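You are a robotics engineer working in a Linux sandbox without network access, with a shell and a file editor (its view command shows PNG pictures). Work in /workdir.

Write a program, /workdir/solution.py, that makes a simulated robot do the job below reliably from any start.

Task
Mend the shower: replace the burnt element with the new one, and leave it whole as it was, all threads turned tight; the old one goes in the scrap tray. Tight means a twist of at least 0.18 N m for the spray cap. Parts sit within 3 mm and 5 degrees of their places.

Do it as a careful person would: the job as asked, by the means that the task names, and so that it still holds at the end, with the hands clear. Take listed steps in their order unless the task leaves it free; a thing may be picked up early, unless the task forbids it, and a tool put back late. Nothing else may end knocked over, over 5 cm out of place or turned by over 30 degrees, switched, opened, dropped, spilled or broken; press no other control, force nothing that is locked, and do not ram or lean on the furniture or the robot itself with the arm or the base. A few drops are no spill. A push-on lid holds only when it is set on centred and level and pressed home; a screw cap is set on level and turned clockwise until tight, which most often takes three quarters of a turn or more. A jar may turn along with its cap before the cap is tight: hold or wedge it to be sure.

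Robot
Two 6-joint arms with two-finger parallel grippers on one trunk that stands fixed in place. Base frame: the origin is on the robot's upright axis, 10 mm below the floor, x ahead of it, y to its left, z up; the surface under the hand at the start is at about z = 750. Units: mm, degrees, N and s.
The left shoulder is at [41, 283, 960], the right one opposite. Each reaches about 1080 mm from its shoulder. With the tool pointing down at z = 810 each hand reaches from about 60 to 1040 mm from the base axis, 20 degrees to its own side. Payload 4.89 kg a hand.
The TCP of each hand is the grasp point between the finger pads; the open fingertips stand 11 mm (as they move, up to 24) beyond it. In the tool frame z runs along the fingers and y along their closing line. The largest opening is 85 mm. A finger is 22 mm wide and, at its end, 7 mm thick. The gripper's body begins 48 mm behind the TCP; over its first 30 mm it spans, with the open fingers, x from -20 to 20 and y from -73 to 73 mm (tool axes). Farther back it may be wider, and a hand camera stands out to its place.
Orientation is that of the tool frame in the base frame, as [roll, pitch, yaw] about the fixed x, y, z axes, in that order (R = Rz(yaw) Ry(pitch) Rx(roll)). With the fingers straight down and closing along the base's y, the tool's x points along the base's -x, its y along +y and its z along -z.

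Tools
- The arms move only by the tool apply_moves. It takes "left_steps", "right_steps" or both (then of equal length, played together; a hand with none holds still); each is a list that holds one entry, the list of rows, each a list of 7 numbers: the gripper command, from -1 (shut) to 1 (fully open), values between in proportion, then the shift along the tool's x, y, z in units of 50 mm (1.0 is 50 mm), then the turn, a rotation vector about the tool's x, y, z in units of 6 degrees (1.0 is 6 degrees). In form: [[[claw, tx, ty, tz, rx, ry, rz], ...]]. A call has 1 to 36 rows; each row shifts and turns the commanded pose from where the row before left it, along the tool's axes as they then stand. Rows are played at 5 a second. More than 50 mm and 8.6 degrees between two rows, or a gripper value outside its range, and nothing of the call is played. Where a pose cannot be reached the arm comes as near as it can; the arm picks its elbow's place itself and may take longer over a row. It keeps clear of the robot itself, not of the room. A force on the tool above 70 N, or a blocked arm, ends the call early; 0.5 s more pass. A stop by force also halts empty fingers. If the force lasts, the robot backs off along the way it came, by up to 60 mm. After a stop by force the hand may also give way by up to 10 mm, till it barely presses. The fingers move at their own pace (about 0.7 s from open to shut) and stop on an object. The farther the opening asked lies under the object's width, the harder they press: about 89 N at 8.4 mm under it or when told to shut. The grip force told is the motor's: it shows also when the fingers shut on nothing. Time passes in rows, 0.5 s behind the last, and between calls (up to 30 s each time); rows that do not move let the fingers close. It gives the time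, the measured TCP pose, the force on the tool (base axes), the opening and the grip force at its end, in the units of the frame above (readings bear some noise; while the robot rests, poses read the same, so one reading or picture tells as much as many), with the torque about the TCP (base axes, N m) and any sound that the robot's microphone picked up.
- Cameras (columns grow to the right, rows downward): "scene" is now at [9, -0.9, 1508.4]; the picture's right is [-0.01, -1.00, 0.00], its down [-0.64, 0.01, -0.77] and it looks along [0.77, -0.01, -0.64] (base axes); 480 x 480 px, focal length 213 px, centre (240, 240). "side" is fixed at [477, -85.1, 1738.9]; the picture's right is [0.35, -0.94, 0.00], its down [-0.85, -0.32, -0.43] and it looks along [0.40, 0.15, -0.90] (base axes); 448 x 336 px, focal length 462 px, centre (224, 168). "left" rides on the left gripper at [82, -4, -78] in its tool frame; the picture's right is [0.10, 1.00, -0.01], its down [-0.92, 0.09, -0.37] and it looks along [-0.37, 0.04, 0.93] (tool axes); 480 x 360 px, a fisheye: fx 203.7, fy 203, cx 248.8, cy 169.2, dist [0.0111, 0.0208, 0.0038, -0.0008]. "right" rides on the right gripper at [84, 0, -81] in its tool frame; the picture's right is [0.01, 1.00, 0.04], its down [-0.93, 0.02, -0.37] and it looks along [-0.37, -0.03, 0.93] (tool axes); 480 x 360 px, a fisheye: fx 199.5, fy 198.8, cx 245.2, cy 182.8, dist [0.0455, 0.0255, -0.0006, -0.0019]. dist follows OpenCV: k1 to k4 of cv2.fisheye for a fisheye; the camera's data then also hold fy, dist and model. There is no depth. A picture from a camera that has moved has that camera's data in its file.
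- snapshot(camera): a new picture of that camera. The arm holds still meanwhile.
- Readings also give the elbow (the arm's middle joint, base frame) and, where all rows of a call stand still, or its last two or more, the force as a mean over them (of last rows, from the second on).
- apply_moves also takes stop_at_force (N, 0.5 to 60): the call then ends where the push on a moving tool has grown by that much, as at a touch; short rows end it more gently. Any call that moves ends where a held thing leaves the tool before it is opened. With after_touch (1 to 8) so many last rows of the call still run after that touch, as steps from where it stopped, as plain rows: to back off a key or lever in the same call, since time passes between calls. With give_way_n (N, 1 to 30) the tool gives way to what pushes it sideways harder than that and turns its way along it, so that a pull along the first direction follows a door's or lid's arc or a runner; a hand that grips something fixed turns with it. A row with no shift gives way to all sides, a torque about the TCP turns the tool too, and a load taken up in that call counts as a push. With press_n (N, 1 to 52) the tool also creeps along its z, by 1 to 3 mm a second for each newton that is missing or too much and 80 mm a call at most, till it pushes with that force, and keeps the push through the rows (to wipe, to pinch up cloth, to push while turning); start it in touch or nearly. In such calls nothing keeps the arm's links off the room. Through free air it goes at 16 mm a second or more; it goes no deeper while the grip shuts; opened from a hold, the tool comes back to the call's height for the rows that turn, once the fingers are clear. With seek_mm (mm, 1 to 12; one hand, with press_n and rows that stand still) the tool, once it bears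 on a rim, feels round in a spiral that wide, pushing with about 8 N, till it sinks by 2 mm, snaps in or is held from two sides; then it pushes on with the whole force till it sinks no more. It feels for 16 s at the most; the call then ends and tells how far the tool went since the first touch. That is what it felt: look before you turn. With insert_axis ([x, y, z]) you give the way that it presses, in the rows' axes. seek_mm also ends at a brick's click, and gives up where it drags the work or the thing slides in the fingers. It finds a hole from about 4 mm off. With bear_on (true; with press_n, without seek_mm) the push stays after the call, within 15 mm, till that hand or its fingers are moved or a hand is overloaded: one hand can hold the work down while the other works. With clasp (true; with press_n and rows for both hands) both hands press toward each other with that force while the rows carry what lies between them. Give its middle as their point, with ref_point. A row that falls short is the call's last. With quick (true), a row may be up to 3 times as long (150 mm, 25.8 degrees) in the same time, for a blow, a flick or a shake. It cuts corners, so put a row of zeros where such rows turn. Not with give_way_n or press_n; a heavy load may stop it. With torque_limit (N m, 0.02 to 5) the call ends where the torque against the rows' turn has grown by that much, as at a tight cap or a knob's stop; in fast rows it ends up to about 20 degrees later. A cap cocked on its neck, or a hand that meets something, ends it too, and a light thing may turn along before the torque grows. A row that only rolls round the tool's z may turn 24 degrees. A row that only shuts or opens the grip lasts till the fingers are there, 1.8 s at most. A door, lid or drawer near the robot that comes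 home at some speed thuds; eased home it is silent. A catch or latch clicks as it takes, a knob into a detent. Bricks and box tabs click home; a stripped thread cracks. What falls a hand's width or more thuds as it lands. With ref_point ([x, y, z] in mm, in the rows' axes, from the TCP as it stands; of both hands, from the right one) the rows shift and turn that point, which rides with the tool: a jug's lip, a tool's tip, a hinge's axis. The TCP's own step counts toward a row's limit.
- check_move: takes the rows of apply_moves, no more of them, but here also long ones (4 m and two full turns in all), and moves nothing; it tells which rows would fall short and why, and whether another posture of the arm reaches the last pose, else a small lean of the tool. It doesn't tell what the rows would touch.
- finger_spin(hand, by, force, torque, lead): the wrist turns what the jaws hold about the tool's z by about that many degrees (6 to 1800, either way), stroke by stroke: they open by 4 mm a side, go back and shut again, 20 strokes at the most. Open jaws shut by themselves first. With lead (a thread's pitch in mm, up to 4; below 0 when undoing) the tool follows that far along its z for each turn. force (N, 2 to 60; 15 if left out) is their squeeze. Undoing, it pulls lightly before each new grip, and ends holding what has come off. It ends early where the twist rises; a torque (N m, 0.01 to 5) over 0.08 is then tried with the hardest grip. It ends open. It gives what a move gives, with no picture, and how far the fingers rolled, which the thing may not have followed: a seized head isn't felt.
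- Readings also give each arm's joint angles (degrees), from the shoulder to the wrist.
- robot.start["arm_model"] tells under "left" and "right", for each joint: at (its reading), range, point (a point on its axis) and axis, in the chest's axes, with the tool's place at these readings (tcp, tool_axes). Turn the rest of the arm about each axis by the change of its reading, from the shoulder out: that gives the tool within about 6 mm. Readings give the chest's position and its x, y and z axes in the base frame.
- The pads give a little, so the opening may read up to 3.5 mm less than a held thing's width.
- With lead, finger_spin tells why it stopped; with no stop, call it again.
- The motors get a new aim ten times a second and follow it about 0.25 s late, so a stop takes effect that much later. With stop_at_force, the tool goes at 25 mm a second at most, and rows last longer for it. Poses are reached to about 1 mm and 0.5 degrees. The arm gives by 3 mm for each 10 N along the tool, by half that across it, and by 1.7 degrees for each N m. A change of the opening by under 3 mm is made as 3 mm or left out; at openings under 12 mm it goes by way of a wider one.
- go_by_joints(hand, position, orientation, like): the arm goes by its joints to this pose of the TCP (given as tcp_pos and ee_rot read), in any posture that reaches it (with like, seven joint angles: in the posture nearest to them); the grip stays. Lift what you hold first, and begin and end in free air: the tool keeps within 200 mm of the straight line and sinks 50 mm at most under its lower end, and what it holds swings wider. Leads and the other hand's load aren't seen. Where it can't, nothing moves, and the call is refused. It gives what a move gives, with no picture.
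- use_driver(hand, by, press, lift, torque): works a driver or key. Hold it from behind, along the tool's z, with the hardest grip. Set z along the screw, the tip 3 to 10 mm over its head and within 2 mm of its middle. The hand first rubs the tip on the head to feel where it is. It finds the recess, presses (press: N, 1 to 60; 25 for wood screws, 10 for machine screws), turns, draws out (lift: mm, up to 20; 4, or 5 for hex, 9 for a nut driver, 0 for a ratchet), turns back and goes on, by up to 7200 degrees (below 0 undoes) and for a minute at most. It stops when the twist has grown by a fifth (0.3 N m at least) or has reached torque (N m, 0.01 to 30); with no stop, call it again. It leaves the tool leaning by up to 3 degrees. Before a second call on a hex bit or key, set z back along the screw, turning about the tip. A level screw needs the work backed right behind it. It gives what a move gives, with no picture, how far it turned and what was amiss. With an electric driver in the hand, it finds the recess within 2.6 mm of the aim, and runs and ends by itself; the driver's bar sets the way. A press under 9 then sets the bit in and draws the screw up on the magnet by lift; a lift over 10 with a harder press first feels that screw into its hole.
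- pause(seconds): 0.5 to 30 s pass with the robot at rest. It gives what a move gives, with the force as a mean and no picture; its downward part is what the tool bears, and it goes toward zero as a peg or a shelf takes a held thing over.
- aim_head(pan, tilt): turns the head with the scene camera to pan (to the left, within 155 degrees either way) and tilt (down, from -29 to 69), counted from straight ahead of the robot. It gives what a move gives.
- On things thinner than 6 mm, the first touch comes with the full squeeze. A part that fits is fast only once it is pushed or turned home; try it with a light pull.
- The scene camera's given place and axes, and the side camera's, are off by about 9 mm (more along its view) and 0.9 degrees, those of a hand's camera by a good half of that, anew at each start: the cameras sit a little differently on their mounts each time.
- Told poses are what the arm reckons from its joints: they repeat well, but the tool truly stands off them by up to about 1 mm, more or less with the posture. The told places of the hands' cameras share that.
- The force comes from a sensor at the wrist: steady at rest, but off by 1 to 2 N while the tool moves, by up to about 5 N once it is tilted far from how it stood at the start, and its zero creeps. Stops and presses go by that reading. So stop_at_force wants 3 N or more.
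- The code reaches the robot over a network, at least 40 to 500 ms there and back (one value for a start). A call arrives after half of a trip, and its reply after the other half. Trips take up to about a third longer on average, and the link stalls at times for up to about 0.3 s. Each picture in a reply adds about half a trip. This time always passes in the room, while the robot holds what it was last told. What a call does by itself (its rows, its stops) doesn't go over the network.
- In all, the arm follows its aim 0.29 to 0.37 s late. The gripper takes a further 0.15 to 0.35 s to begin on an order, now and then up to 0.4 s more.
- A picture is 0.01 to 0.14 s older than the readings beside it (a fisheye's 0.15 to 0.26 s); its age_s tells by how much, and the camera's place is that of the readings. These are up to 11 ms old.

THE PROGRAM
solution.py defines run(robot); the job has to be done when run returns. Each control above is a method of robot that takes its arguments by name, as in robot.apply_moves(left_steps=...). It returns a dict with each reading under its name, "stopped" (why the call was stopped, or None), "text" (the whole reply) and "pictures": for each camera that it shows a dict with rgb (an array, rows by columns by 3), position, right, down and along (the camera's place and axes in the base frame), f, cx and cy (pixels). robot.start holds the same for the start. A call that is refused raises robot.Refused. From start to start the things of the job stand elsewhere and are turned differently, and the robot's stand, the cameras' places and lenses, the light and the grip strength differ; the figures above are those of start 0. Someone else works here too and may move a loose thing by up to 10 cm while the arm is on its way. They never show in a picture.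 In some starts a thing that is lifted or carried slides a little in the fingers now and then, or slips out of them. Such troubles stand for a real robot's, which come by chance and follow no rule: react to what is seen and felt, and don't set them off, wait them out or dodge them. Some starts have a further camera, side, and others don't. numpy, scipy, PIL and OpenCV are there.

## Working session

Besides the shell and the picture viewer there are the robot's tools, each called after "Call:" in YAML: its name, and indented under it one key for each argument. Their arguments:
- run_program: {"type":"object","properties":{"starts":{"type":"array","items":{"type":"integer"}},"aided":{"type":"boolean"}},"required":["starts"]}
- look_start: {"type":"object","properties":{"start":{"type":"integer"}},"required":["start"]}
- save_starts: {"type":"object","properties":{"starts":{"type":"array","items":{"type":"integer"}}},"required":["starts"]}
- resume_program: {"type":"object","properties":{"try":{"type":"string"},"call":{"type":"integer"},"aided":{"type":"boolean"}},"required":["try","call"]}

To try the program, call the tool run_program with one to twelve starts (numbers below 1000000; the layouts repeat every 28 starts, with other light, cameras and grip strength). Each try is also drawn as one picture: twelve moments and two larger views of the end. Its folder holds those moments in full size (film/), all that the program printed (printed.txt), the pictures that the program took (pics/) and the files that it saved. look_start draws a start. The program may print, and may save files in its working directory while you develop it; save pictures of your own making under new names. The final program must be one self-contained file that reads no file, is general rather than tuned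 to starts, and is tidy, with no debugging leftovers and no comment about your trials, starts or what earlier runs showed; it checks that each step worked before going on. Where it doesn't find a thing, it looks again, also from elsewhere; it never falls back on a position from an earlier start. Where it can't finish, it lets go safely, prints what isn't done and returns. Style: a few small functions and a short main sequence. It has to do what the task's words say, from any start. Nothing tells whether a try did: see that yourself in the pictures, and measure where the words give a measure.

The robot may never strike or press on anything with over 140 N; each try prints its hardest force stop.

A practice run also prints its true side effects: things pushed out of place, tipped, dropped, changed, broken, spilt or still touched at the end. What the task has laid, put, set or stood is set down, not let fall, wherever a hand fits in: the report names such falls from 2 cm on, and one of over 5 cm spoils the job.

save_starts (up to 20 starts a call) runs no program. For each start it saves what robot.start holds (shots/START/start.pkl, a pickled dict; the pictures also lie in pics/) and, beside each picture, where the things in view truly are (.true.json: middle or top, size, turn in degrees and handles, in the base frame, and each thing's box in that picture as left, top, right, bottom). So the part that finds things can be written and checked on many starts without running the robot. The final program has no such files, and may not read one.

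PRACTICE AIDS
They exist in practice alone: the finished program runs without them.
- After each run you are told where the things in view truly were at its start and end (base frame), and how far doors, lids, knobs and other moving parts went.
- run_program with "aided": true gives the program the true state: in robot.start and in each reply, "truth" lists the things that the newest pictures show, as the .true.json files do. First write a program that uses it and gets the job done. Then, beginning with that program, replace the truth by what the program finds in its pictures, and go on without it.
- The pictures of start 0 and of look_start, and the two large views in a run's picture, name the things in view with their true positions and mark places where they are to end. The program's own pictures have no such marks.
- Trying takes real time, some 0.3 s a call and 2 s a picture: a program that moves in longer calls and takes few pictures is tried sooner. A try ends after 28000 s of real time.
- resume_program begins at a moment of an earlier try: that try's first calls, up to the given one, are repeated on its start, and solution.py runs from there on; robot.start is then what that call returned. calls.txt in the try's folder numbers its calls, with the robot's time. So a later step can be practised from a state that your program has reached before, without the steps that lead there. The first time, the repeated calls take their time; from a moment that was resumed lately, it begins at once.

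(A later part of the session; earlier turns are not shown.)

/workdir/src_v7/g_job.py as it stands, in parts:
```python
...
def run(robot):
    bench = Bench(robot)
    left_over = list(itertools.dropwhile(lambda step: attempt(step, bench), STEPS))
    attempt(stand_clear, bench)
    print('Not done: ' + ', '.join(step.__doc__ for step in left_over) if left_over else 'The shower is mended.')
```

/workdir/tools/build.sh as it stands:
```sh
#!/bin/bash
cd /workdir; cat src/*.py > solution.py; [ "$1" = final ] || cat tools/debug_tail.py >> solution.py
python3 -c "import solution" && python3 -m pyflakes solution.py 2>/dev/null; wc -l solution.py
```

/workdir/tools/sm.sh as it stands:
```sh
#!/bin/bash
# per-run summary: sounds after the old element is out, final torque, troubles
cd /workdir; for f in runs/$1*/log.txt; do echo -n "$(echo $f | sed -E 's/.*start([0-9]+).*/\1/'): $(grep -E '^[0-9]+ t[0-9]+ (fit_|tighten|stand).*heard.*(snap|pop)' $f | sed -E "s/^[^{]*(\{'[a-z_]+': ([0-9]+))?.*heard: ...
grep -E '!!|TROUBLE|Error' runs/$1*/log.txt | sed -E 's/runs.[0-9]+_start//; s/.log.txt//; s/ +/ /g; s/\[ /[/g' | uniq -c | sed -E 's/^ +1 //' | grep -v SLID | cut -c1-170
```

View /workdir/runs/044_start169/film.png

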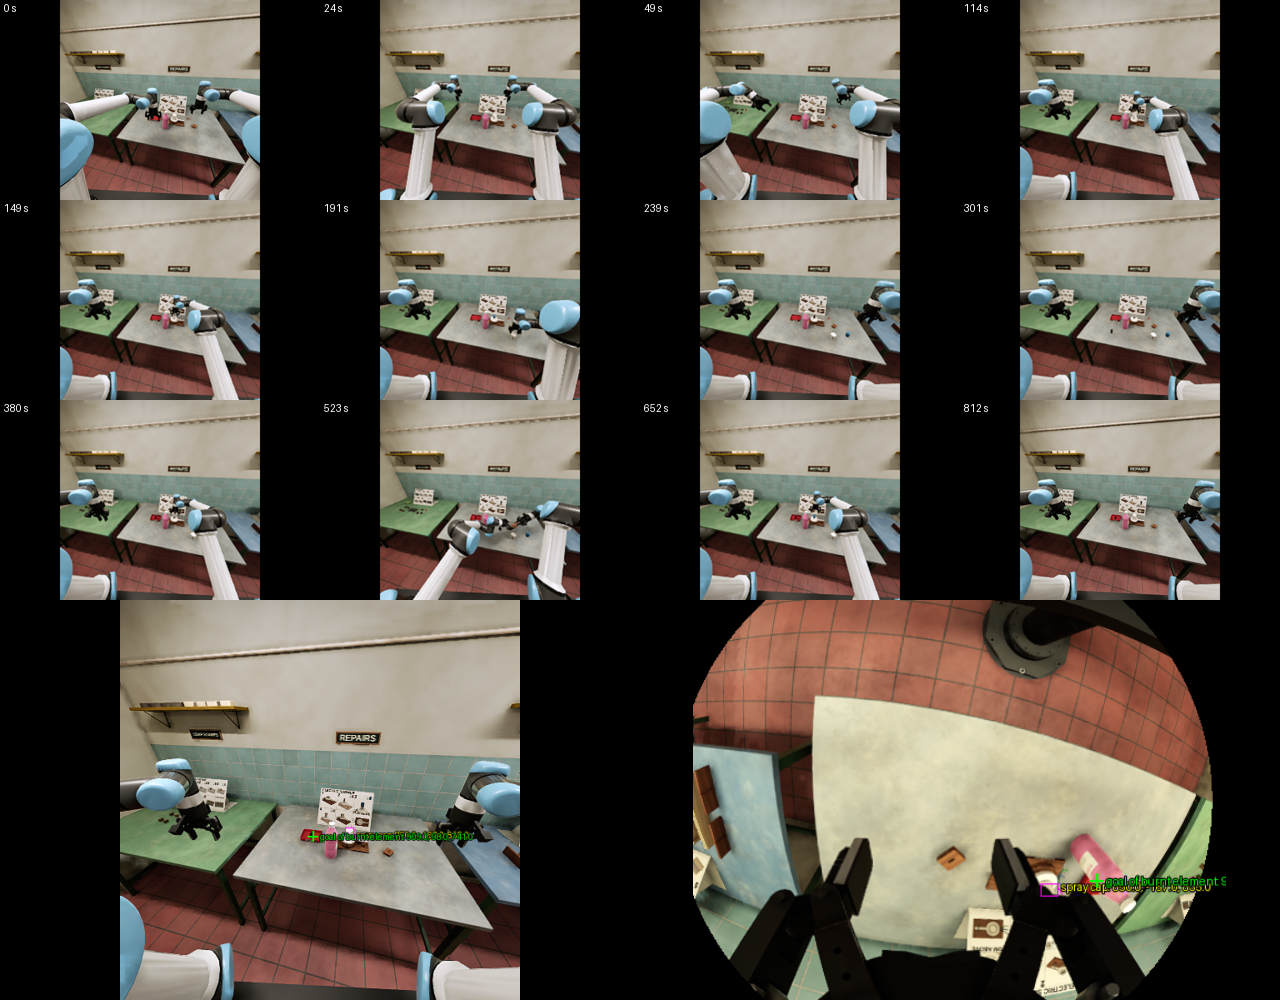

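View /workdir/runs/044_start177/film.png

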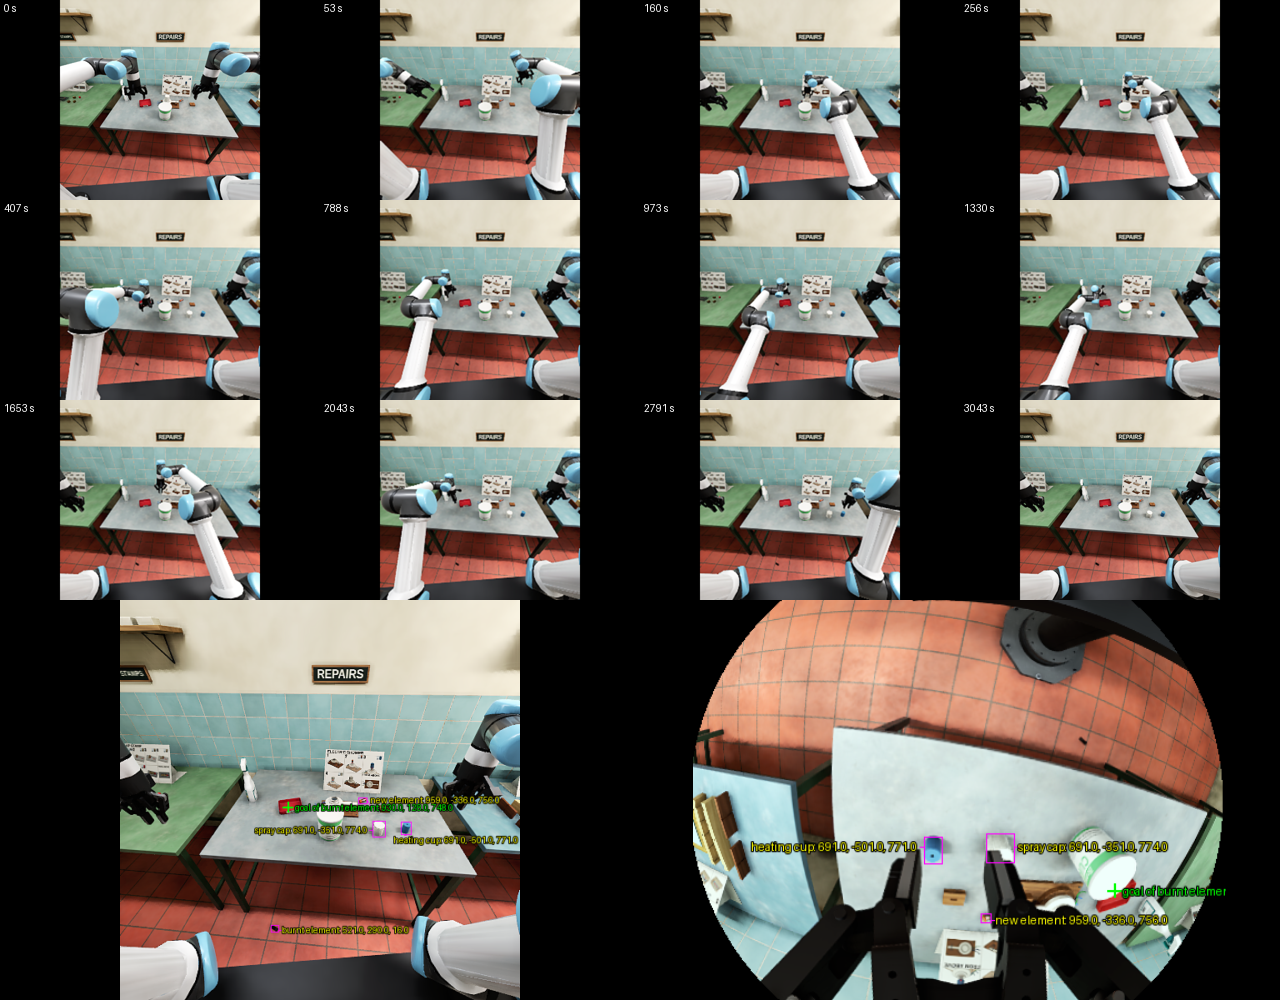

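```bash
cd /workdir; ls runs/044_start177 runs/044_start177/film; ls runs/044_start177/pics | wc -l; ls runs/044_start177/pics | head -8; sed -n 160,166p runs/044_start177/calls.txt | cut -c1-250; ls runs/044_start169/pics | tr '\n' ' ' | cut -c1-1500
```

```text
runs/044_start177:
calls.txt
film
film.png
pics
printed.txt
solution.py

runs/044_start177/film:
00_0s.png
01_53s.png
02_160s.png
03_256s.png
04_407s.png
05_788s.png
06_973s.png
07_1330s.png
08_1653s.png
09_2043s.png
10_2791s.png
11_3043s.png
670
000_left.json
000_left.png
000_right.json
000_right.png
000_scene.json
000_scene.png
000_side.json
000_side.png
160 415.9 s apply_moves
161 421.9 s apply_moves
162 423.2 s apply_moves
163 423.4 s snapshot
164 429.9 s apply_moves
165 431.3 s apply_moves
166 436.8 s apply_moves
000_left.json 000_left.png 000_right.json 000_right.png 000_scene.json 000_scene.png 000_side.json 000_side.png 003_left.json 003_left.png 007_right.json 007_right.png 010_left.json 010_left.png 014_right.json 014_right.png 018_left.json 018_left.png 022_right.json 022_right.png 024_left.json 024_left.png 028_right.json 028_right.png 032_left.json 032_left.png 036_right.json 036_right.png 040_left.json 040_left.png 043_right.json 043_right.png 050_right.json 050_right.png 054_right.json 054_right.png 058_right.json 058_right.png 062_right.json 062_right.png 101_right.json 101_right.png 121_right.json 121_right.png 127_left.json 127_left.png 154_left.json 154_left.png 158_left.json 158_left.png 160_left.json 160_left.png 177_left.json 177_left.png 183_right.json 183_right.png 186_right.json 186_right.png 190_right.json 190_right.png 193_right.json 193_right.png 196_right.json 196_right.png 198_right.json 198_right.png 208_right.json 208_right.png 217_right.json 217_right.png 222_left.json 222_left.png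 224_left.json 224_left.png 235_left.json 235_left.png 241_right.json 241_right.png 255_right.json 255_right.png 260_left.json 260_left.png 265_left.json 265_left.png 266_right.json 266_right.png 271_left.json 271_left.png 278_right.json 278_right.png 290_right.json 290_right.png 293_right.json 293_right.png 305_right.json 305_right.png 308_right.json 308_right.png 310_right.json 310_right.png 332_right.json 332_right.png 335_right.json 335_right.png 338_right.json 338_right.png 3
```

```bash
cd /workdir && cat > tools/ends.py <<'EOF'
"""Montage of the last film frame (table part, enlarged) and the last hand picture of each try of a run."""
import sys,glob,cv2,numpy as np
rows=[]
for d in sorted(glob.glob(f'/workdir/runs/{sys.argv[1]}_start*')):
    f=cv2.imread(sorted(glob.glob(d+'/film/*.png'))[-1]); h=f.shape[0]
    a=cv2.resize(f[int(.42*h):int(.68*h),int(.27*h):int(.79*h)],(400,200),interpolation=cv2.INTER_CUBIC)
    p=sorted(glob.glob(d+'/pics/*.png'),key=lambda s:int(s.split('/')[-1].split('_')[0]))[-1]
    b=cv2.imread(p)[110:310,145:345]
    im=np.hstack([a,b]); cv2.putText(im,d.split('start')[1],(4,18),0,.6,(0,255,255),2); rows.append(im)
while len(rows)%2: rows.append(0*rows[0])
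cv2.imwrite(f'/workdir/v/ends_{sys.argv[1]}.png',np.vstack([np.hstack(rows[k:k+2]) for k in range(0,len(rows),2)]))
EOF
python3 tools/ends.py 044
```

```text
(no output)
```

View /workdir/runs/044_start169/pics/177_left.png

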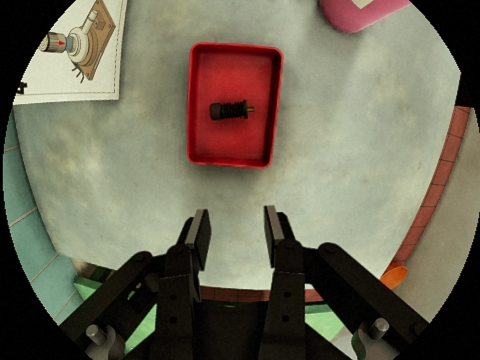

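View /workdir/v/ends_044.png

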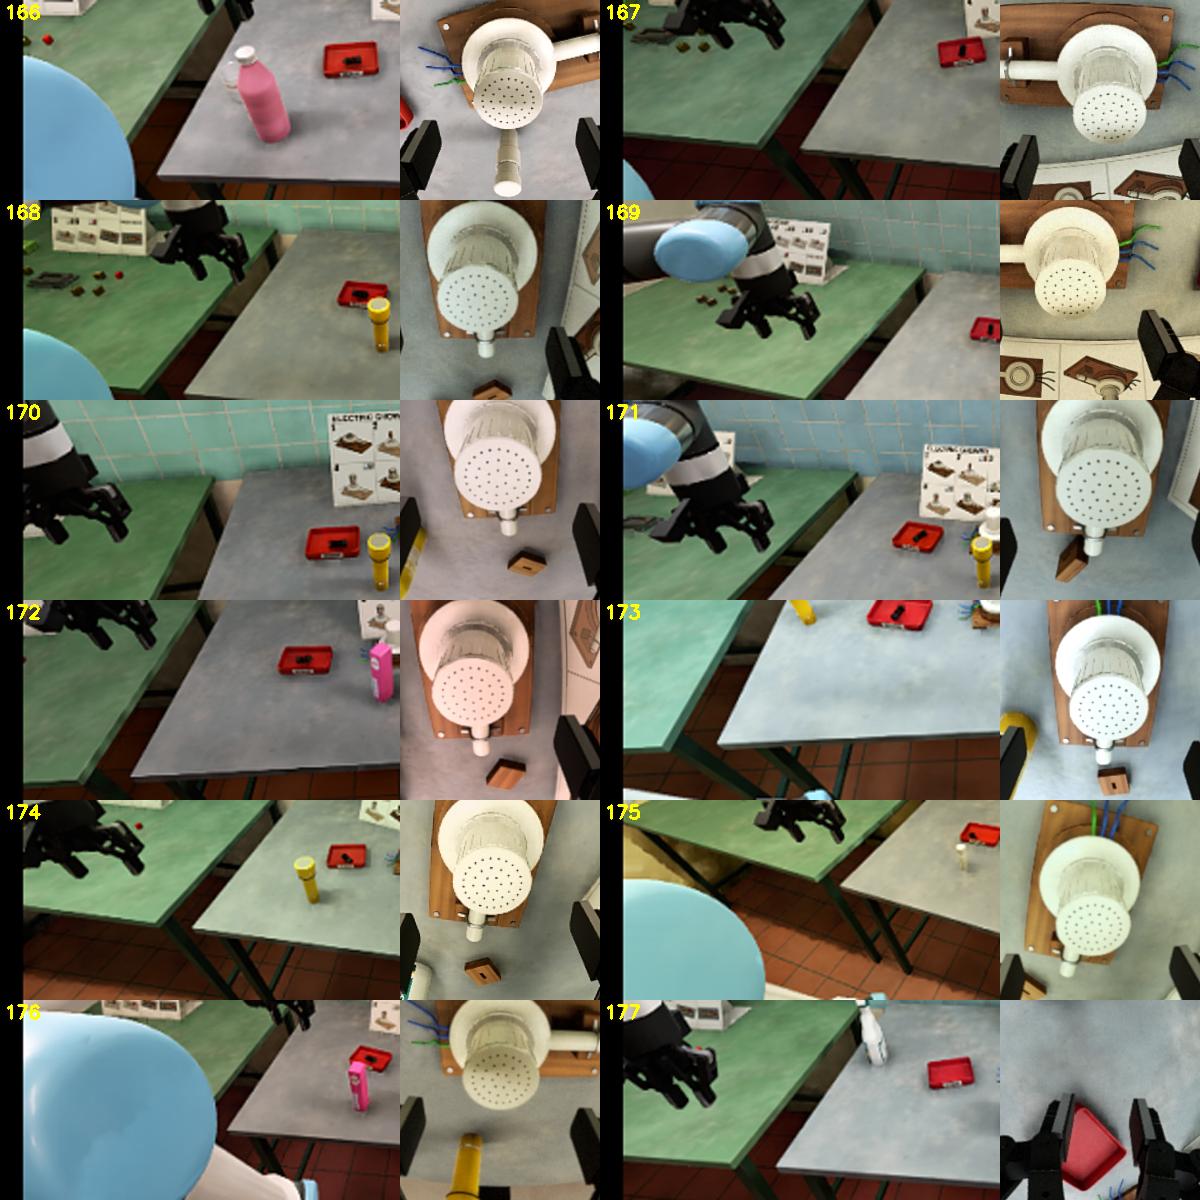

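```bash
cd /workdir && sed -n 118,158p runs/044_start177/calls.txt | tr '\n' ';' | sed 's/apply_moves/m/g'; echo; python3 - <<'EOF'
import json,glob
for f in sorted(glob.glob('/workdir/runs/044_start177/pics/1[2-5]?_*.json')):
    d=json.load(open(f)); print(f.split('/')[-1],[round(x) for x in d['position']],[round(x,2) for x in d['along']])
EOF
```

```text
118 306.0 s m;119 311.7 s m;120 313.1 s m;121 315.5 s m;122 316.9 s m;123 318.2 s m;124 320.2 s m;125 321.6 s m;126 325.8 s m;127 327.2 s m;128 332.7 s m;129 339.6 s m;130 341.1 s m;131 346.8 s m;132 348.2 s m;133 348.4 s snapshot;134 352.0 s m;135 353.4 s m;136 353.6 s snapshot;137 357.9 s m;138 359.3 s m;139 359.5 s snapshot;140 363.9 s m;141 365.3 s m;142 365.5 s snapshot;143 371.4 s m;144 372.8 s m;145 373.0 s snapshot;146 379.2 s m;147 380.6 s m;148 386.5 s m;149 387.9 s m;150 388.1 s snapshot;151 392.5 s m;152 393.8 s m;153 394.1 s snapshot;154 400.2 s m;155 401.6 s m;156 406.9 s m;157 408.3 s m;158 408.5 s snapshot;
121_right.json [681, -348, 971] [0.41, 0.04, -0.91]
140_right.json [682, -499, 962] [0.41, 0.04, -0.91]
146_left.json [932, 118, 998] [-0.01, 0.44, -0.9]
```

```bash
cd /workdir
tools/build.sh
```

```text
1736 solution.py
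```

Call:
run_program:
  starts: [177,178,179,180,181,182,183,184,185,186,187,188]
  aided: true

```text
start 177: the program ran to its end; ended at 864 s after 344 calls; force stops 0; side effects: none; picture: runs/045_start177/film.png
truly, at the start (base frame, mm): new element middle [959.0, -336.0, 756.0], turned -165.0 degrees; spray cap middle [901.0, -140.0, 845.0], turned -20.0 degrees; scrap top [930.0, 128.0, 748.0], turned -81.0 degrees; dish soap bottle middle [742.0, -331.0, 841.0], turned -113.0 degrees
truly, at the end (base frame, mm): heating cup middle [901.0, -141.0, 841.0], turned -99.0 degrees; new element middle [901.0, -140.0, 833.0], turned 82.0 degrees; spray cap middle [901.0, -140.0, 845.0], turned 82.0 degrees; burnt element middle [931.0, 127.0, 760.0], turned 91.0 degrees; scrap top [931.0, 128.0, 748.0], turned -81.0 degrees; dish soap bottle middle [742.0, -331.0, 841.0], turned -113.0 degrees
Trying to plug the new element in: there is no room to take the new element.
Trying to plug the new element in: there is no room to take the new element.
Trying to plug the new element in: there is no room to take the new element.
The shower is mended.
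calls 344 real 717 s cpu 64 s

start 178: the program ran to its end; ended at 724 s after 302 calls; force stops 0; side effects: none; picture: runs/045_start178/film.png
truly, at the start (base frame, mm): new element middle [691.0, -276.0, 749.0], turned 154.0 degrees; spray cap middle [861.0, -111.0, 839.0], turned 46.0 degrees; scrap top [904.0, 134.0, 741.0], turned -94.0 degrees; wooden block middle [743.0, -351.0, 747.0], turned -103.0 degrees; hair cream tub middle [671.0, 176.0, 812.0], turned -114.0 degrees; glued pipe middle [699.0, -89.0, 792.0], turned -101.0 degrees
truly, at the end (base frame, mm): heating cup middle [863.0, -110.0, 834.0], turned -100.0 degrees; new element middle [861.0, -111.0, 827.0], turned 81.0 degrees; spray cap middle [861.0, -111.0, 838.0], turned 114.0 degrees; burnt element middle [902.0, 134.0, 753.0], turned 168.0 degrees; scrap top [904.0, 134.0, 741.0], turned -94.0 degrees
The shower is mended.
calls 302 real 603 s cpu 56 s

start 179: the program ran to its end; ended at 739 s after 296 calls; force stops 0; side effects: none; picture: runs/045_start179/film.png
truly, at the start (base frame, mm): new element middle [821.0, -180.0, 743.0], turned -117.0 degrees; spray cap middle [850.0, 71.0, 827.0], turned -86.0 degrees; scrap top [838.0, 360.0, 735.0], turned -70.0 degrees; scrap tray middle [838.0, 360.0, 747.0], turned -70.0 degrees; glued pipe middle [895.0, 628.0, 786.0], turned 69.0 degrees
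truly, at the end (base frame, mm): new element middle [850.0, 71.0, 816.0], turned -86.0 degrees; spray cap middle [850.0, 71.0, 827.0], turned -72.0 degrees; burnt element middle [833.0, 358.0, 747.0], turned 128.0 degrees; scrap top [838.0, 360.0, 735.0], turned -70.0 degrees
The shower is mended.
calls 296 real 611 s cpu 55 s

start 180: the program ran to its end; ended at 804 s after 335 calls; force stops 0; side effects: none; picture: runs/045_start180/film.png
truly, at the start (base frame, mm): new element middle [952.0, -219.0, 751.0], turned 52.0 degrees; spray cap middle [848.0, 21.0, 846.0], turned 163.0 degrees; scrap top [794.0, 278.0, 742.0], turned -92.0 degrees; hand soap bottle middle [698.0, -96.0, 866.0], turned 38.0 degrees; scrap tray middle [794.0, 278.0, 752.0], turned -92.0 degrees
truly, at the end (base frame, mm): new element middle [848.0, 21.0, 832.0], turned -86.0 degrees; spray cap middle [848.0, 21.0, 844.0], turned 45.0 degrees; burnt element middle [798.0, 289.0, 755.0], turned -108.0 degrees; scrap top [794.0, 278.0, 742.0], turned -92.0 degrees
Trying to plug the new element in: the new element slipped out of the fingers.
The shower is mended.
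calls 335 real 680 s cpu 62 s

start 181: the program ran to its end; ended at 726 s after 281 calls; force stops 0; side effects: none; picture: runs/045_start181/film.png
truly, at the start (base frame, mm): new element middle [741.0, -155.0, 762.0], turned -137.0 degrees; spray cap middle [828.0, 17.0, 859.0], turned 132.0 degrees; scrap top [798.0, 311.0, 753.0], turned -92.0 degrees; hand soap bottle middle [685.0, 549.0, 877.0], turned 75.0 degrees; scrap tray middle [798.0, 311.0, 764.0], turned -92.0 degrees; wooden block middle [861.0, -211.0, 760.0], turned -74.0 degrees
truly, at the end (base frame, mm): new element middle [828.0, 17.0, 845.0], turned -87.0 degrees; spray cap middle [828.0, 17.0, 857.0], turned -79.0 degrees; burnt element middle [803.0, 315.0, 766.0], turned 68.0 degrees; scrap top [798.0, 311.0, 753.0], turned -92.0 degrees; hand soap bottle middle [685.0, 549.0, 877.0], turned 75.0 degrees
The shower is mended.
calls 281 real 590 s cpu 55 s

start 182: the program ran to its end; ended at 727 s after 302 calls; force stops 0; side effects: none; picture: runs/045_start182/film.png
truly, at the start (base frame, mm): new element middle [879.0, -140.0, 743.0], turned -93.0 degrees; spray cap middle [906.0, 130.0, 828.0], turned -82.0 degrees; scrap top [869.0, 420.0, 735.0], turned -81.0 degrees; citric acid beaker middle [710.0, -228.0, 776.0], turned -167.0 degrees; spray bottle middle [625.0, 387.0, 866.0], turned -116.0 degrees; cotton pad pack middle [727.0, 238.0, 823.0], turned 153.0 degrees
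truly, at the end (base frame, mm): new element middle [906.0, 130.0, 817.0], turned 95.0 degrees; spray cap middle [906.0, 130.0, 828.0], turned 5.0 degrees; burnt element middle [869.0, 430.0, 747.0], turned 8.0 degrees; scrap top [869.0, 420.0, 735.0], turned -81.0 degrees; spray bottle middle [625.0, 387.0, 866.0], turned -116.0 degrees
The shower is mended.
calls 302 real 602 s cpu 57 s

start 183: the program ran to its end; ended at 1020 s after 399 calls; force stops 0; side effects: none; picture: runs/045_start183/film.png
truly, at the start (base frame, mm): new element middle [760.0, -322.0, 757.0], turned -125.0 degrees; spray cap middle [830.0, -20.0, 842.0], turned -7.0 degrees; scrap top [869.0, 273.0, 749.0], turned -104.0 degrees; wooden block middle [763.0, -242.0, 773.0], turned 138.0 degrees
truly, at the end (base frame, mm): new element middle [830.0, -20.0, 831.0], turned 85.0 degrees; spray cap middle [830.0, -20.0, 842.0], turned 87.0 degrees; burnt element middle [871.0, 267.0, 761.0], turned 113.0 degrees; scrap top [869.0, 273.0, 749.0], turned -104.0 degrees
Trying to plug the new element in: the new element slipped out of the fingers.
Trying to plug the new element in: the new element slipped out of the fingers.
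Trying to plug the new element in: the new element slipped out of the fingers.
The shower is mended.
calls 399 real 787 s cpu 66 s

start 184: the program ran to its end; ended at 671 s after 291 calls; force stops 0; side effects: none; picture: runs/045_start184/film.png
truly, at the start (base frame, mm): new element middle [810.0, -4.0, 758.0], turned -95.0 degrees; spray cap middle [856.0, 224.0, 855.0], turned 27.0 degrees; scrap top [801.0, 475.0, 749.0], turned -89.0 degrees; hair cream tub middle [522.0, 519.0, 821.0], turned 116.0 degrees; dish soap bottle middle [594.0, 352.0, 843.0], turned 177.0 degrees; scrap tray middle [801.0, 475.0, 760.0], turned -89.0 degrees
truly, at the end (base frame, mm): new element middle [856.0, 224.0, 842.0], turned -79.0 degrees; spray cap middle [856.0, 224.0, 854.0], turned 130.0 degrees; burnt element middle [792.0, 477.0, 762.0], turned -8.0 degrees; scrap top [801.0, 475.0, 749.0], turned -89.0 degrees; hair cream tub middle [522.0, 519.0, 821.0], turned 116.0 degrees; dish soap bottle middle [594.0, 352.0, 843.0], turned 177.0 degrees
The shower is mended.
calls 291 real 579 s cpu 54 s

start 185: the program ran to its end; ended at 844 s after 335 calls; force stops 0; side effects: none; picture: runs/045_start185/film.png
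truly, at the start (base frame, mm): new element middle [879.0, -548.0, 755.0], turned -70.0 degrees; spray cap middle [824.0, -268.0, 853.0], turned -29.0 degrees; scrap top [861.0, 8.0, 746.0], turned -88.0 degrees; hand torch middle [668.0, -354.0, 825.0], turned 10.0 degrees
truly, at the end (base frame, mm): heating cup middle [825.0, -268.0, 848.0], turned -104.0 degrees; new element middle [824.0, -268.0, 840.0], turned -103.0 degrees; spray cap middle [824.0, -268.0, 852.0], turned -40.0 degrees; burnt element middle [851.0, 10.0, 759.0], turned 90.0 degrees; scrap top [861.0, 8.0, 746.0], turned -88.0 degrees; hand torch middle [668.0, -354.0, 825.0], turned 10.0 degrees
The shower is mended.
calls 335 real 678 s cpu 61 s

start 186: the program ran to its end; ended at 679 s after 301 calls; force stops 0; side effects: none; picture: runs/045_start186/film.png
truly, at the start (base frame, mm): new element middle [744.0, 60.0, 755.0], turned 161.0 degrees; spray cap middle [830.0, 129.0, 843.0], turned 83.0 degrees; scrap top [748.0, 408.0, 747.0], turned -75.0 degrees; scrap tray middle [748.0, 408.0, 757.0], turned -75.0 degrees; wooden block middle [842.0, -125.0, 752.0], turned -73.0 degrees
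truly, at the end (base frame, mm): new element middle [830.0, 129.0, 831.0], turned -75.0 degrees; spray cap middle [830.0, 129.0, 842.0], turned 47.0 degrees; burnt element middle [749.0, 409.0, 759.0], turned -152.0 degrees; scrap top [748.0, 408.0, 747.0], turned -75.0 degrees
The shower is mended.
calls 301 real 584 s cpu 55 s

start 187: the program ran to its end; ended at 757 s after 307 calls; force stops 0; side effects: none; picture: runs/045_start187/film.png
truly, at the start (base frame, mm): new element middle [731.0, -278.0, 745.0], turned -99.0 degrees; spray cap middle [841.0, -122.0, 832.0], turned 56.0 degrees; scrap top [870.0, 168.0, 738.0], turned -84.0 degrees; glued pipe middle [629.0, 176.0, 789.0], turned -43.0 degrees; scrap tray middle [870.0, 168.0, 750.0], turned -84.0 degrees
truly, at the end (base frame, mm): heating cup middle [841.0, -123.0, 827.0], turned -97.0 degrees; new element middle [841.0, -122.0, 820.0], turned -100.0 degrees; spray cap middle [841.0, -122.0, 831.0], turned -21.0 degrees; burnt element middle [872.0, 168.0, 750.0], turned 130.0 degrees; scrap top [870.0, 168.0, 738.0], turned -84.0 degrees
The shower is mended.
calls 307 real 609 s cpu 56 s

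start 188: the program ran to its end; ended at 839 s after 328 calls; force stops 0; side effects: none; picture: runs/045_start188/film.png
truly, at the start (base frame, mm): new element middle [962.0, -316.0, 761.0], turned 13.0 degrees; spray cap middle [883.0, -93.0, 856.0], turned 18.0 degrees; scrap top [893.0, 170.0, 752.0], turned -106.0 degrees
truly, at the end (base frame, mm): new element middle [883.0, -93.0, 843.0], turned 85.0 degrees; spray cap middle [883.0, -93.0, 855.0], turned -58.0 degrees; burnt element middle [894.0, 168.0, 765.0], turned 91.0 degrees; scrap top [893.0, 170.0, 752.0], turned -106.0 degrees
The shower is mended.
calls 328 real 703 s cpu 60 s
```

```bash
cd /workdir; tools/sm.sh 045; python3 tools/drops.py 045 2>&1 | tail -20; python3 tools/clear.py 045 2>&1 | tail -14 | cut -c1-200
```

```text
177: snap@38, seek1 Tz0.77; 178: snap@20, seek1 Tz0.5; 179: snap@20, seek1 Tz0.83; 180: snap@8, seek2 Tz0.77; 181: snap@20, seek1 Tz0.64; 182: snap@20, seek0 Tz0.78; 183: snap@38, seek0 Tz0.94; 184: snap@20, seek1 Tz0.59; 185: snap@55, seek2 Tz0.48; 186: snap@4, seek0 Tz0.56; 187: snap@38, seek1 Tz0.51; 188: snap@38, seek0 Tz0.69; 
      3 177:TROUBLE fit_element/fetch/take_up there is no room to take the new element
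180:TROUBLE fit_element/fetch/hand_over/bring/travel/read the new element slipped out of the fingers
183:TROUBLE fit_element/fetch/take_up/pick/draw_back/move/read the new element slipped out of the fingers
183:TROUBLE fit_element/fetch/pass_over_table/set_down/bring/travel/read the new element slipped out of the fingers
183:TROUBLE fit_element/fetch/pass_over_table/set_down/bring/travel/read the new element slipped out of the fingers
180 REAL new h69 d60 z15
183 REAL new h74 d33 z12, REAL new h95 d5 z12, REAL new h78 d63 z12
045 177 dish soap bottle 36 156 fit_element/fetch/take_up/pick/take/feel 16
045 178 glued pipe 41 116 scrap_burnt/set_down/let_go/release/jaws 19
045 179 glued pipe 214 99 scrap_burnt/take_up/take_out/reach_in/travel 0
045 180 hand soap bottle 15 162 fit_element/fetch/locate/look_for/look_at/travel 6
045 181 hand soap bottle 84 108 scrap_burnt/set_down/let_go/draw_back/move 1
045 182 spray bottle 32 186 fit_element/sink_in/bring/travel 18
045 184 dish soap bottle 70 181 fit_element/sink_in/bring/travel 17
045 185 hand torch 38 215 fit_element/sink_in/bring/travel 18
045 186 tallow tub 75 112 scrap_burnt/set_down/let_go/draw_back/move 1
045 187 glued pipe 65 180 fit_element/measure_element/show_foot/move 16
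045 188 citric acid beaker 141 99 scrap_burnt/look_at_tray/look_at/travel 8
```

Call:
run_program:
  starts: [189,190,191,192,193,194,195,196,197,198,199,200]
  aided: true

```text
start 189: the program ran to its end; ended at 775 s after 350 calls; force stops 0; side effects: none; picture: runs/046_start189/film.png
truly, at the start (base frame, mm): new element middle [879.0, -395.0, 744.0], turned -46.0 degrees; spray cap middle [885.0, -190.0, 831.0], turned -99.0 degrees; scrap top [936.0, 72.0, 736.0], turned -114.0 degrees; scrap tray middle [936.0, 72.0, 748.0], turned -114.0 degrees
truly, at the end (base frame, mm): new element middle [885.0, -190.0, 820.0], turned 83.0 degrees; spray cap middle [885.0, -190.0, 831.0], turned -29.0 degrees; burnt element middle [933.0, 74.0, 748.0], turned 70.0 degrees; scrap top [936.0, 72.0, 736.0], turned -114.0 degrees
Trying to screw the spray cap on: the spray cap is no longer where it was.
The shower is mended.
calls 350 real 669 s cpu 62 s

start 190: the program ran to its end; ended at 970 s after 384 calls; force stops 0; side effects: none; picture: runs/046_start190/film.png
truly, at the start (base frame, mm): new element middle [735.0, -203.0, 757.0], turned 163.0 degrees; spray cap middle [832.0, -25.0, 853.0], turned -91.0 degrees; scrap top [850.0, 220.0, 747.0], turned -78.0 degrees; hand torch middle [657.0, 203.0, 827.0], turned -71.0 degrees; cotton pad pack middle [695.0, 20.0, 836.0], turned 81.0 degrees; scrap tray middle [850.0, 220.0, 758.0], turned -78.0 degrees
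truly, at the end (base frame, mm): new element middle [832.0, -25.0, 841.0], turned 87.0 degrees; spray cap middle [832.0, -25.0, 853.0], turned 4.0 degrees; burnt element middle [853.0, 216.0, 761.0], turned -94.0 degrees; scrap top [850.0, 220.0, 747.0], turned -78.0 degrees; hand torch middle [657.0, 203.0, 827.0], turned -71.0 degrees
The shower is mended.
calls 384 real 765 s cpu 60 s

start 191: the program ran to its end; ended at 764 s after 326 calls; force stops 0; side effects: none; picture: runs/046_start191/film.png
truly, at the start (base frame, mm): new element middle [783.0, -390.0, 761.0], turned -59.0 degrees; spray cap middle [844.0, -55.0, 860.0], turned 92.0 degrees; scrap top [858.0, 224.0, 751.0], turned -102.0 degrees; citric acid beaker middle [692.0, 30.0, 792.0], turned -67.0 degrees
truly, at the end (base frame, mm): heating cup middle [844.0, -54.0, 855.0], turned -98.0 degrees; new element middle [844.0, -55.0, 846.0], turned 86.0 degrees; spray cap middle [844.0, -55.0, 859.0], turned 116.0 degrees; burnt element middle [824.0, 230.0, 764.0], turned -11.0 degrees; scrap top [858.0, 224.0, 751.0], turned -102.0 degrees; dish soap bottle middle [751.0, -523.0, 845.0], turned 26.0 degrees
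The shower is mended.
calls 326 real 614 s cpu 59 s

start 192: the program ran to its end; ended at 1204 s after 513 calls; force stops 0; side effects: none; picture: runs/046_start192/film.png
truly, at the start (base frame, mm): new element middle [788.0, -443.0, 762.0], turned 118.0 degrees; spray cap middle [885.0, -262.0, 858.0], turned -103.0 degrees; scrap top [937.0, 15.0, 752.0], turned -115.0 degrees; hand torch middle [702.0, -13.0, 832.0], turned -6.0 degrees; dish soap bottle middle [754.0, -172.0, 846.0], turned 93.0 degrees
truly, at the end (base frame, mm): heating cup middle [884.0, -263.0, 854.0], turned -107.0 degrees; new element middle [885.0, -262.0, 846.0], turned 74.0 degrees; spray cap middle [885.0, -262.0, 858.0], turned -58.0 degrees; burnt element middle [936.0, 14.0, 765.0], turned -4.0 degrees; scrap top [937.0, 15.0, 753.0], turned -115.0 degrees
Trying to plug the new element in: the new element slipped out of the fingers.
Trying to plug the new element in: the new element is no longer where it was.
Trying to plug the new element in: there is no room to take the new element.
Trying to plug the new element in: there is no room to take the new element.
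Trying to plug the new element in: the new element slipped out of the fingers.
The shower is mended.
calls 513 real 935 s cpu 84 s

start 193: the program ran to its end; ended at 923 s after 366 calls; force stops 0; side effects: none; picture: runs/046_start193/film.png
truly, at the start (base frame, mm): new element middle [761.0, -372.0, 743.0], turned -96.0 degrees; spray cap middle [838.0, -166.0, 839.0], turned -96.0 degrees; scrap top [852.0, 94.0, 734.0], turned -87.0 degrees; wooden block middle [866.0, -377.0, 756.0], turned -44.0 degrees
truly, at the end (base frame, mm): heating cup middle [838.0, -166.0, 835.0], turned 127.0 degrees; new element middle [838.0, -166.0, 826.0], turned -99.0 degrees; spray cap middle [838.0, -166.0, 839.0], turned 93.0 degrees; burnt element middle [853.0, 93.0, 747.0], turned 91.0 degrees; scrap top [852.0, 94.0, 734.0], turned -87.0 degrees
Trying to put the heating cup back: the heating cup slipped out of the fingers.
The shower is mended.
calls 366 real 729 s cpu 64 s

start 194: the program ran to its end; ended at 878 s after 379 calls; force stops 0; side effects: none; picture: runs/046_start194/film.png
truly, at the start (base frame, mm): new element middle [790.0, -51.0, 756.0], turned -58.0 degrees; spray cap middle [839.0, 151.0, 843.0], turned 13.0 degrees; scrap top [758.0, 397.0, 748.0], turned -68.0 degrees; citric acid beaker middle [475.0, 473.0, 789.0], turned -85.0 degrees; glued pipe middle [702.0, 156.0, 799.0], turned -148.0 degrees; scrap tray middle [758.0, 397.0, 758.0], turned -68.0 degrees
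truly, at the end (base frame, mm): new element middle [839.0, 151.0, 831.0], turned -79.0 degrees; spray cap middle [839.0, 151.0, 842.0], turned 85.0 degrees; burnt element middle [751.0, 404.0, 760.0], turned 12.0 degrees; scrap top [759.0, 397.0, 748.0], turned -68.0 degrees; citric acid beaker middle [475.0, 473.0, 789.0], turned -85.0 degrees
Trying to put the heating cup back: the heating cup did not go down into its seat.
The shower is mended.
calls 379 real 783 s cpu 63 s

start 195: the program ran to its end; ended at 778 s after 324 calls; force stops 0; side effects: none; picture: runs/046_start195/film.png
truly, at the start (base frame, mm): new element middle [815.0, -355.0, 742.0], turned 102.0 degrees; spray cap middle [826.0, -103.0, 829.0], turned 147.0 degrees; scrap top [862.0, 184.0, 735.0], turned -76.0 degrees; hair cream tub middle [632.0, -472.0, 806.0], turned -81.0 degrees; wooden block middle [863.0, -425.0, 740.0], turned -54.0 degrees
truly, at the end (base frame, mm): heating cup middle [828.0, -103.0, 824.0], turned -94.0 degrees; new element middle [826.0, -103.0, 816.0], turned 86.0 degrees; spray cap middle [826.0, -103.0, 827.0], turned 1.0 degrees; burnt element middle [869.0, 180.0, 747.0], turned 91.0 degrees; scrap top [862.0, 184.0, 735.0], turned -76.0 degrees; hair cream tub middle [632.0, -472.0, 806.0], turned -81.0 degrees
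The shower is mended.
calls 324 real 665 s cpu 58 s

start 196: the program ran to its end; ended at 776 s after 304 calls; force stops 0; side effects: none; picture: runs/046_start196/film.png
truly, at the start (base frame, mm): new element middle [801.0, -132.0, 762.0], turned -89.0 degrees; spray cap middle [856.0, 72.0, 856.0], turned -61.0 degrees; scrap top [847.0, 329.0, 754.0], turned -89.0 degrees; hand torch middle [651.0, 218.0, 833.0], turned -32.0 degrees; scrap tray middle [847.0, 329.0, 765.0], turned -89.0 degrees; cotton pad pack middle [899.0, 614.0, 842.0], turned 173.0 degrees
truly, at the end (base frame, mm): new element middle [856.0, 72.0, 844.0], turned -86.0 degrees; spray cap middle [856.0, 72.0, 856.0], turned 42.0 degrees; burnt element middle [845.0, 329.0, 767.0], turned 49.0 degrees; scrap top [849.0, 328.0, 754.0], turned -89.0 degrees; hand torch middle [651.0, 218.0, 833.0], turned -32.0 degrees
The shower is mended.
calls 304 real 638 s cpu 55 s

start 197: the program ran to its end; ended at 789 s after 316 calls; force stops 0; side effects: none; picture: runs/046_start197/film.png
truly, at the start (base frame, mm): new element middle [921.0, -389.0, 749.0], turned -9.0 degrees; spray cap middle [850.0, -167.0, 837.0], turned 74.0 degrees; scrap top [909.0, 98.0, 741.0], turned -99.0 degrees; wooden block middle [768.0, -427.0, 747.0], turned -48.0 degrees; hand torch middle [809.0, 326.0, 820.0], turned 161.0 degrees
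truly, at the end (base frame, mm): heating cup middle [851.0, -168.0, 832.0], turned -100.0 degrees; new element middle [850.0, -167.0, 824.0], turned 83.0 degrees; spray cap middle [850.0, -167.0, 835.0], turned -69.0 degrees; burnt element middle [914.0, 99.0, 753.0], turned 69.0 degrees; scrap top [909.0, 98.0, 741.0], turned -99.0 degrees
The shower is mended.
calls 316 real 640 s cpu 57 s

start 198: the program ran to its end; ended at 829 s after 327 calls; force stops 0; side effects: none; picture: runs/046_start198/film.png
truly, at the start (base frame, mm): new element middle [759.0, -202.0, 749.0], turned -154.0 degrees; spray cap middle [851.0, -123.0, 846.0], turned 25.0 degrees; scrap top [802.0, 157.0, 740.0], turned -88.0 degrees; hand torch middle [670.0, -60.0, 819.0], turned -167.0 degrees; scrap tray middle [802.0, 157.0, 751.0], turned -88.0 degrees
truly, at the end (base frame, mm): new element middle [851.0, -123.0, 833.0], turned 95.0 degrees; spray cap middle [851.0, -123.0, 845.0], turned -41.0 degrees; burnt element middle [811.0, 156.0, 753.0], turned 69.0 degrees; scrap top [802.0, 157.0, 740.0], turned -88.0 degrees
The shower is mended.
calls 327 real 697 s cpu 58 s

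start 199: the program ran to its end; ended at 700 s after 291 calls; force stops 0; side effects: none; picture: runs/046_start199/film.png
truly, at the start (base frame, mm): new element middle [782.0, -308.0, 759.0], turned 8.0 degrees; spray cap middle [852.0, 10.0, 851.0], turned -96.0 degrees; scrap top [870.0, 285.0, 751.0], turned -106.0 degrees; wooden block middle [803.0, -177.0, 772.0], turned -127.0 degrees; tallow tub middle [960.0, -270.0, 842.0], turned -165.0 degrees
truly, at the end (base frame, mm): new element middle [852.0, 10.0, 839.0], turned -96.0 degrees; spray cap middle [852.0, 10.0, 851.0], turned -14.0 degrees; burnt element middle [874.0, 284.0, 764.0], turned 71.0 degrees; scrap top [870.0, 285.0, 751.0], turned -106.0 degrees
The shower is mended.
calls 291 real 630 s cpu 55 s

start 200: the program ran to its end; ended at 1461 s after 558 calls; force stops 0; side effects: es new on the floor; picture: runs/046_start200/film.png
truly, at the start (base frame, mm): new element middle [815.0, -211.0, 744.0], turned -85.0 degrees; spray cap middle [851.0, 36.0, 829.0], turned -87.0 degrees; scrap top [813.0, 313.0, 737.0], turned -89.0 degrees; hand soap bottle middle [665.0, -311.0, 860.0], turned -98.0 degrees; cotton pad pack middle [706.0, -83.0, 825.0], turned 145.0 degrees; hand torch middle [646.0, 128.0, 816.0], turned 102.0 degrees
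truly, at the end (base frame, mm): heating cup middle [600.0, 489.0, 758.0], turned -87.0 degrees; new element middle [741.0, -211.0, 4.0], turned 69.0 degrees; spray cap middle [600.0, 309.0, 762.0], turned 153.0 degrees; burnt element middle [817.0, 311.0, 748.0], turned 69.0 degrees; scrap top [813.0, 313.0, 737.0], turned -89.0 degrees; hand soap bottle middle [665.0, -311.0, 860.0], turned -98.0 degrees
Trying to plug the new element in: the new element slipped out of the fingers.
Trying to plug the new element in: the new element slipped out of the fingers.
Trying to plug the new element in: the new element was not found.
Not done: plug the new element in, put the heating cup back, screw the spray cap on, turn the spray cap tight
calls 558 real 965 s cpu 120 s
```

```bash
cd /workdir; tools/sm.sh 046; python3 tools/drops.py 046 2>&1 | tail -20; python3 tools/clear.py 046 2>&1 | awk '{print}' | cut -c1-110
```

```text
189: snap@20, seek0 Tz0.91; 190: snap@20, seek0 Tz0.5; 191: snap@20, seek0 Tz0.5; 192: snap@20, seek0 Tz0.52; 193: snap@38, seek1 Tz0.46; 194: snap@20,pop@30,snap@20, seek2 Tz0.59; 195: snap@20, seek2 Tz0.66; 196: snap@55, seek2 Tz0.59; 197: snap@8, seek1 Tz0.55; 198: snap@8, seek2 Tz0.45; 199: snap@55, seek0 Tz0.45; 200:  seek0 Tz; 
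189: !! MOVED spray cap base [659. -410. 762.] 0 -> [717. -457. 762.] 0 at 270 fit_cap/fetch/take_up/pick/travel
189:TROUBLE fit_cap/fetch/take_up/pick the spray cap is no longer where it was
192:TROUBLE fit_element/fetch/pass_over_table/set_down/bring/travel/read the new element slipped out of the fingers
192: !! MOVED new element base [629. -83. 762.] 92 -> [694. -150. 762.] 92 at 191 fit_element/fetch/take_up/pick/travel
192:TROUBLE fit_element/fetch/take_up/pick the new element is no longer where it was
      2 192:TROUBLE fit_element/fetch/take_up there is no room to take the new element
192:TROUBLE fit_element/sink_in/bring/travel/read the new element slipped out of the fingers
193:TROUBLE fit_cup/sink_in/bring/travel/read the heating cup slipped out of the fingers
194:TROUBLE fit_cup/sink_in the heating cup did not go down into its seat
200:TROUBLE fit_element/fetch/hand_over/bring/travel/read the new element slipped out of the fingers
200:TROUBLE fit_element/fetch/hand_over/bring/travel/read the new element slipped out of the fingers
200: !! MOVED cotton pad pack base [706. -83. 825.] 0 -> [707. -79. 825.] 0 at 191 fit_element/fetch/locate/look_for/look_at/travel
200: !! MOVED end wall base [793. -997. 759.] 0 -> [968. -987. 759.] 0 at 332 fit_element/fetch/locate/look_for/look_at/travel
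200: !! MOVED end wall base [968. -987. 759.] 0 -> [793. -997. 759.] 0 at 333 fit_element/fetch/locate/look_for/look_at/travel
200: !! MOVED end wall base [793. -997. 759.] 0 -> [968. -987. 759.] 0 at 333 fit_element/fetch/locate/look_for/look_at/travel
200:TROUBLE fit_element/fetch/locate/look_for/look_at the left camera cannot get over the place
200:TROUBLE fit_element/fetch/locate the new element was not found
192 REAL new h81 d90 z15, REAL new h100 d30 z15
193 REAL cup h125 d34 z20
200 REAL new h114 d24 z11, REAL new h315 d103 z-729
046 190 cotton pad pack 30 191 fit_element/fetch/pass_over_table/set_down/bring/t 6
046 191 dish soap bottle 43 145 fit_element/fetch/take_up/pick/take/grasp/jaws 1
046 192 dish soap bottle -8 223 fit_element/fetch/take_up/pick/take/feel 8
046 193 tallow tub 142 107 scrap_burnt/look_at_tray/look_at/travel 5
046 194 glued pipe 31 249 fit_cup/fit_element/measure_element/travel 6
046 195 hair cream tub 48 126 fit_element/fetch/locate/look_for/look_at/travel 11
046 196 hand torch 34 189 fit_element/sink_in/bring/travel 17
046 197 hand torch 58 90 scrap_burnt/look_at_tray/look_at/travel 8
046 198 hand torch 29 145 fit_element/fetch/pass_over_table/set_down/bring/t 6
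046 199 tallow tub 28 138 fit_element/fetch/take_up/pick/take/grasp/jaws 1
046 200 hand soap bottle 7 138 fit_element/fetch/take_up/pick/take/feel 19
```

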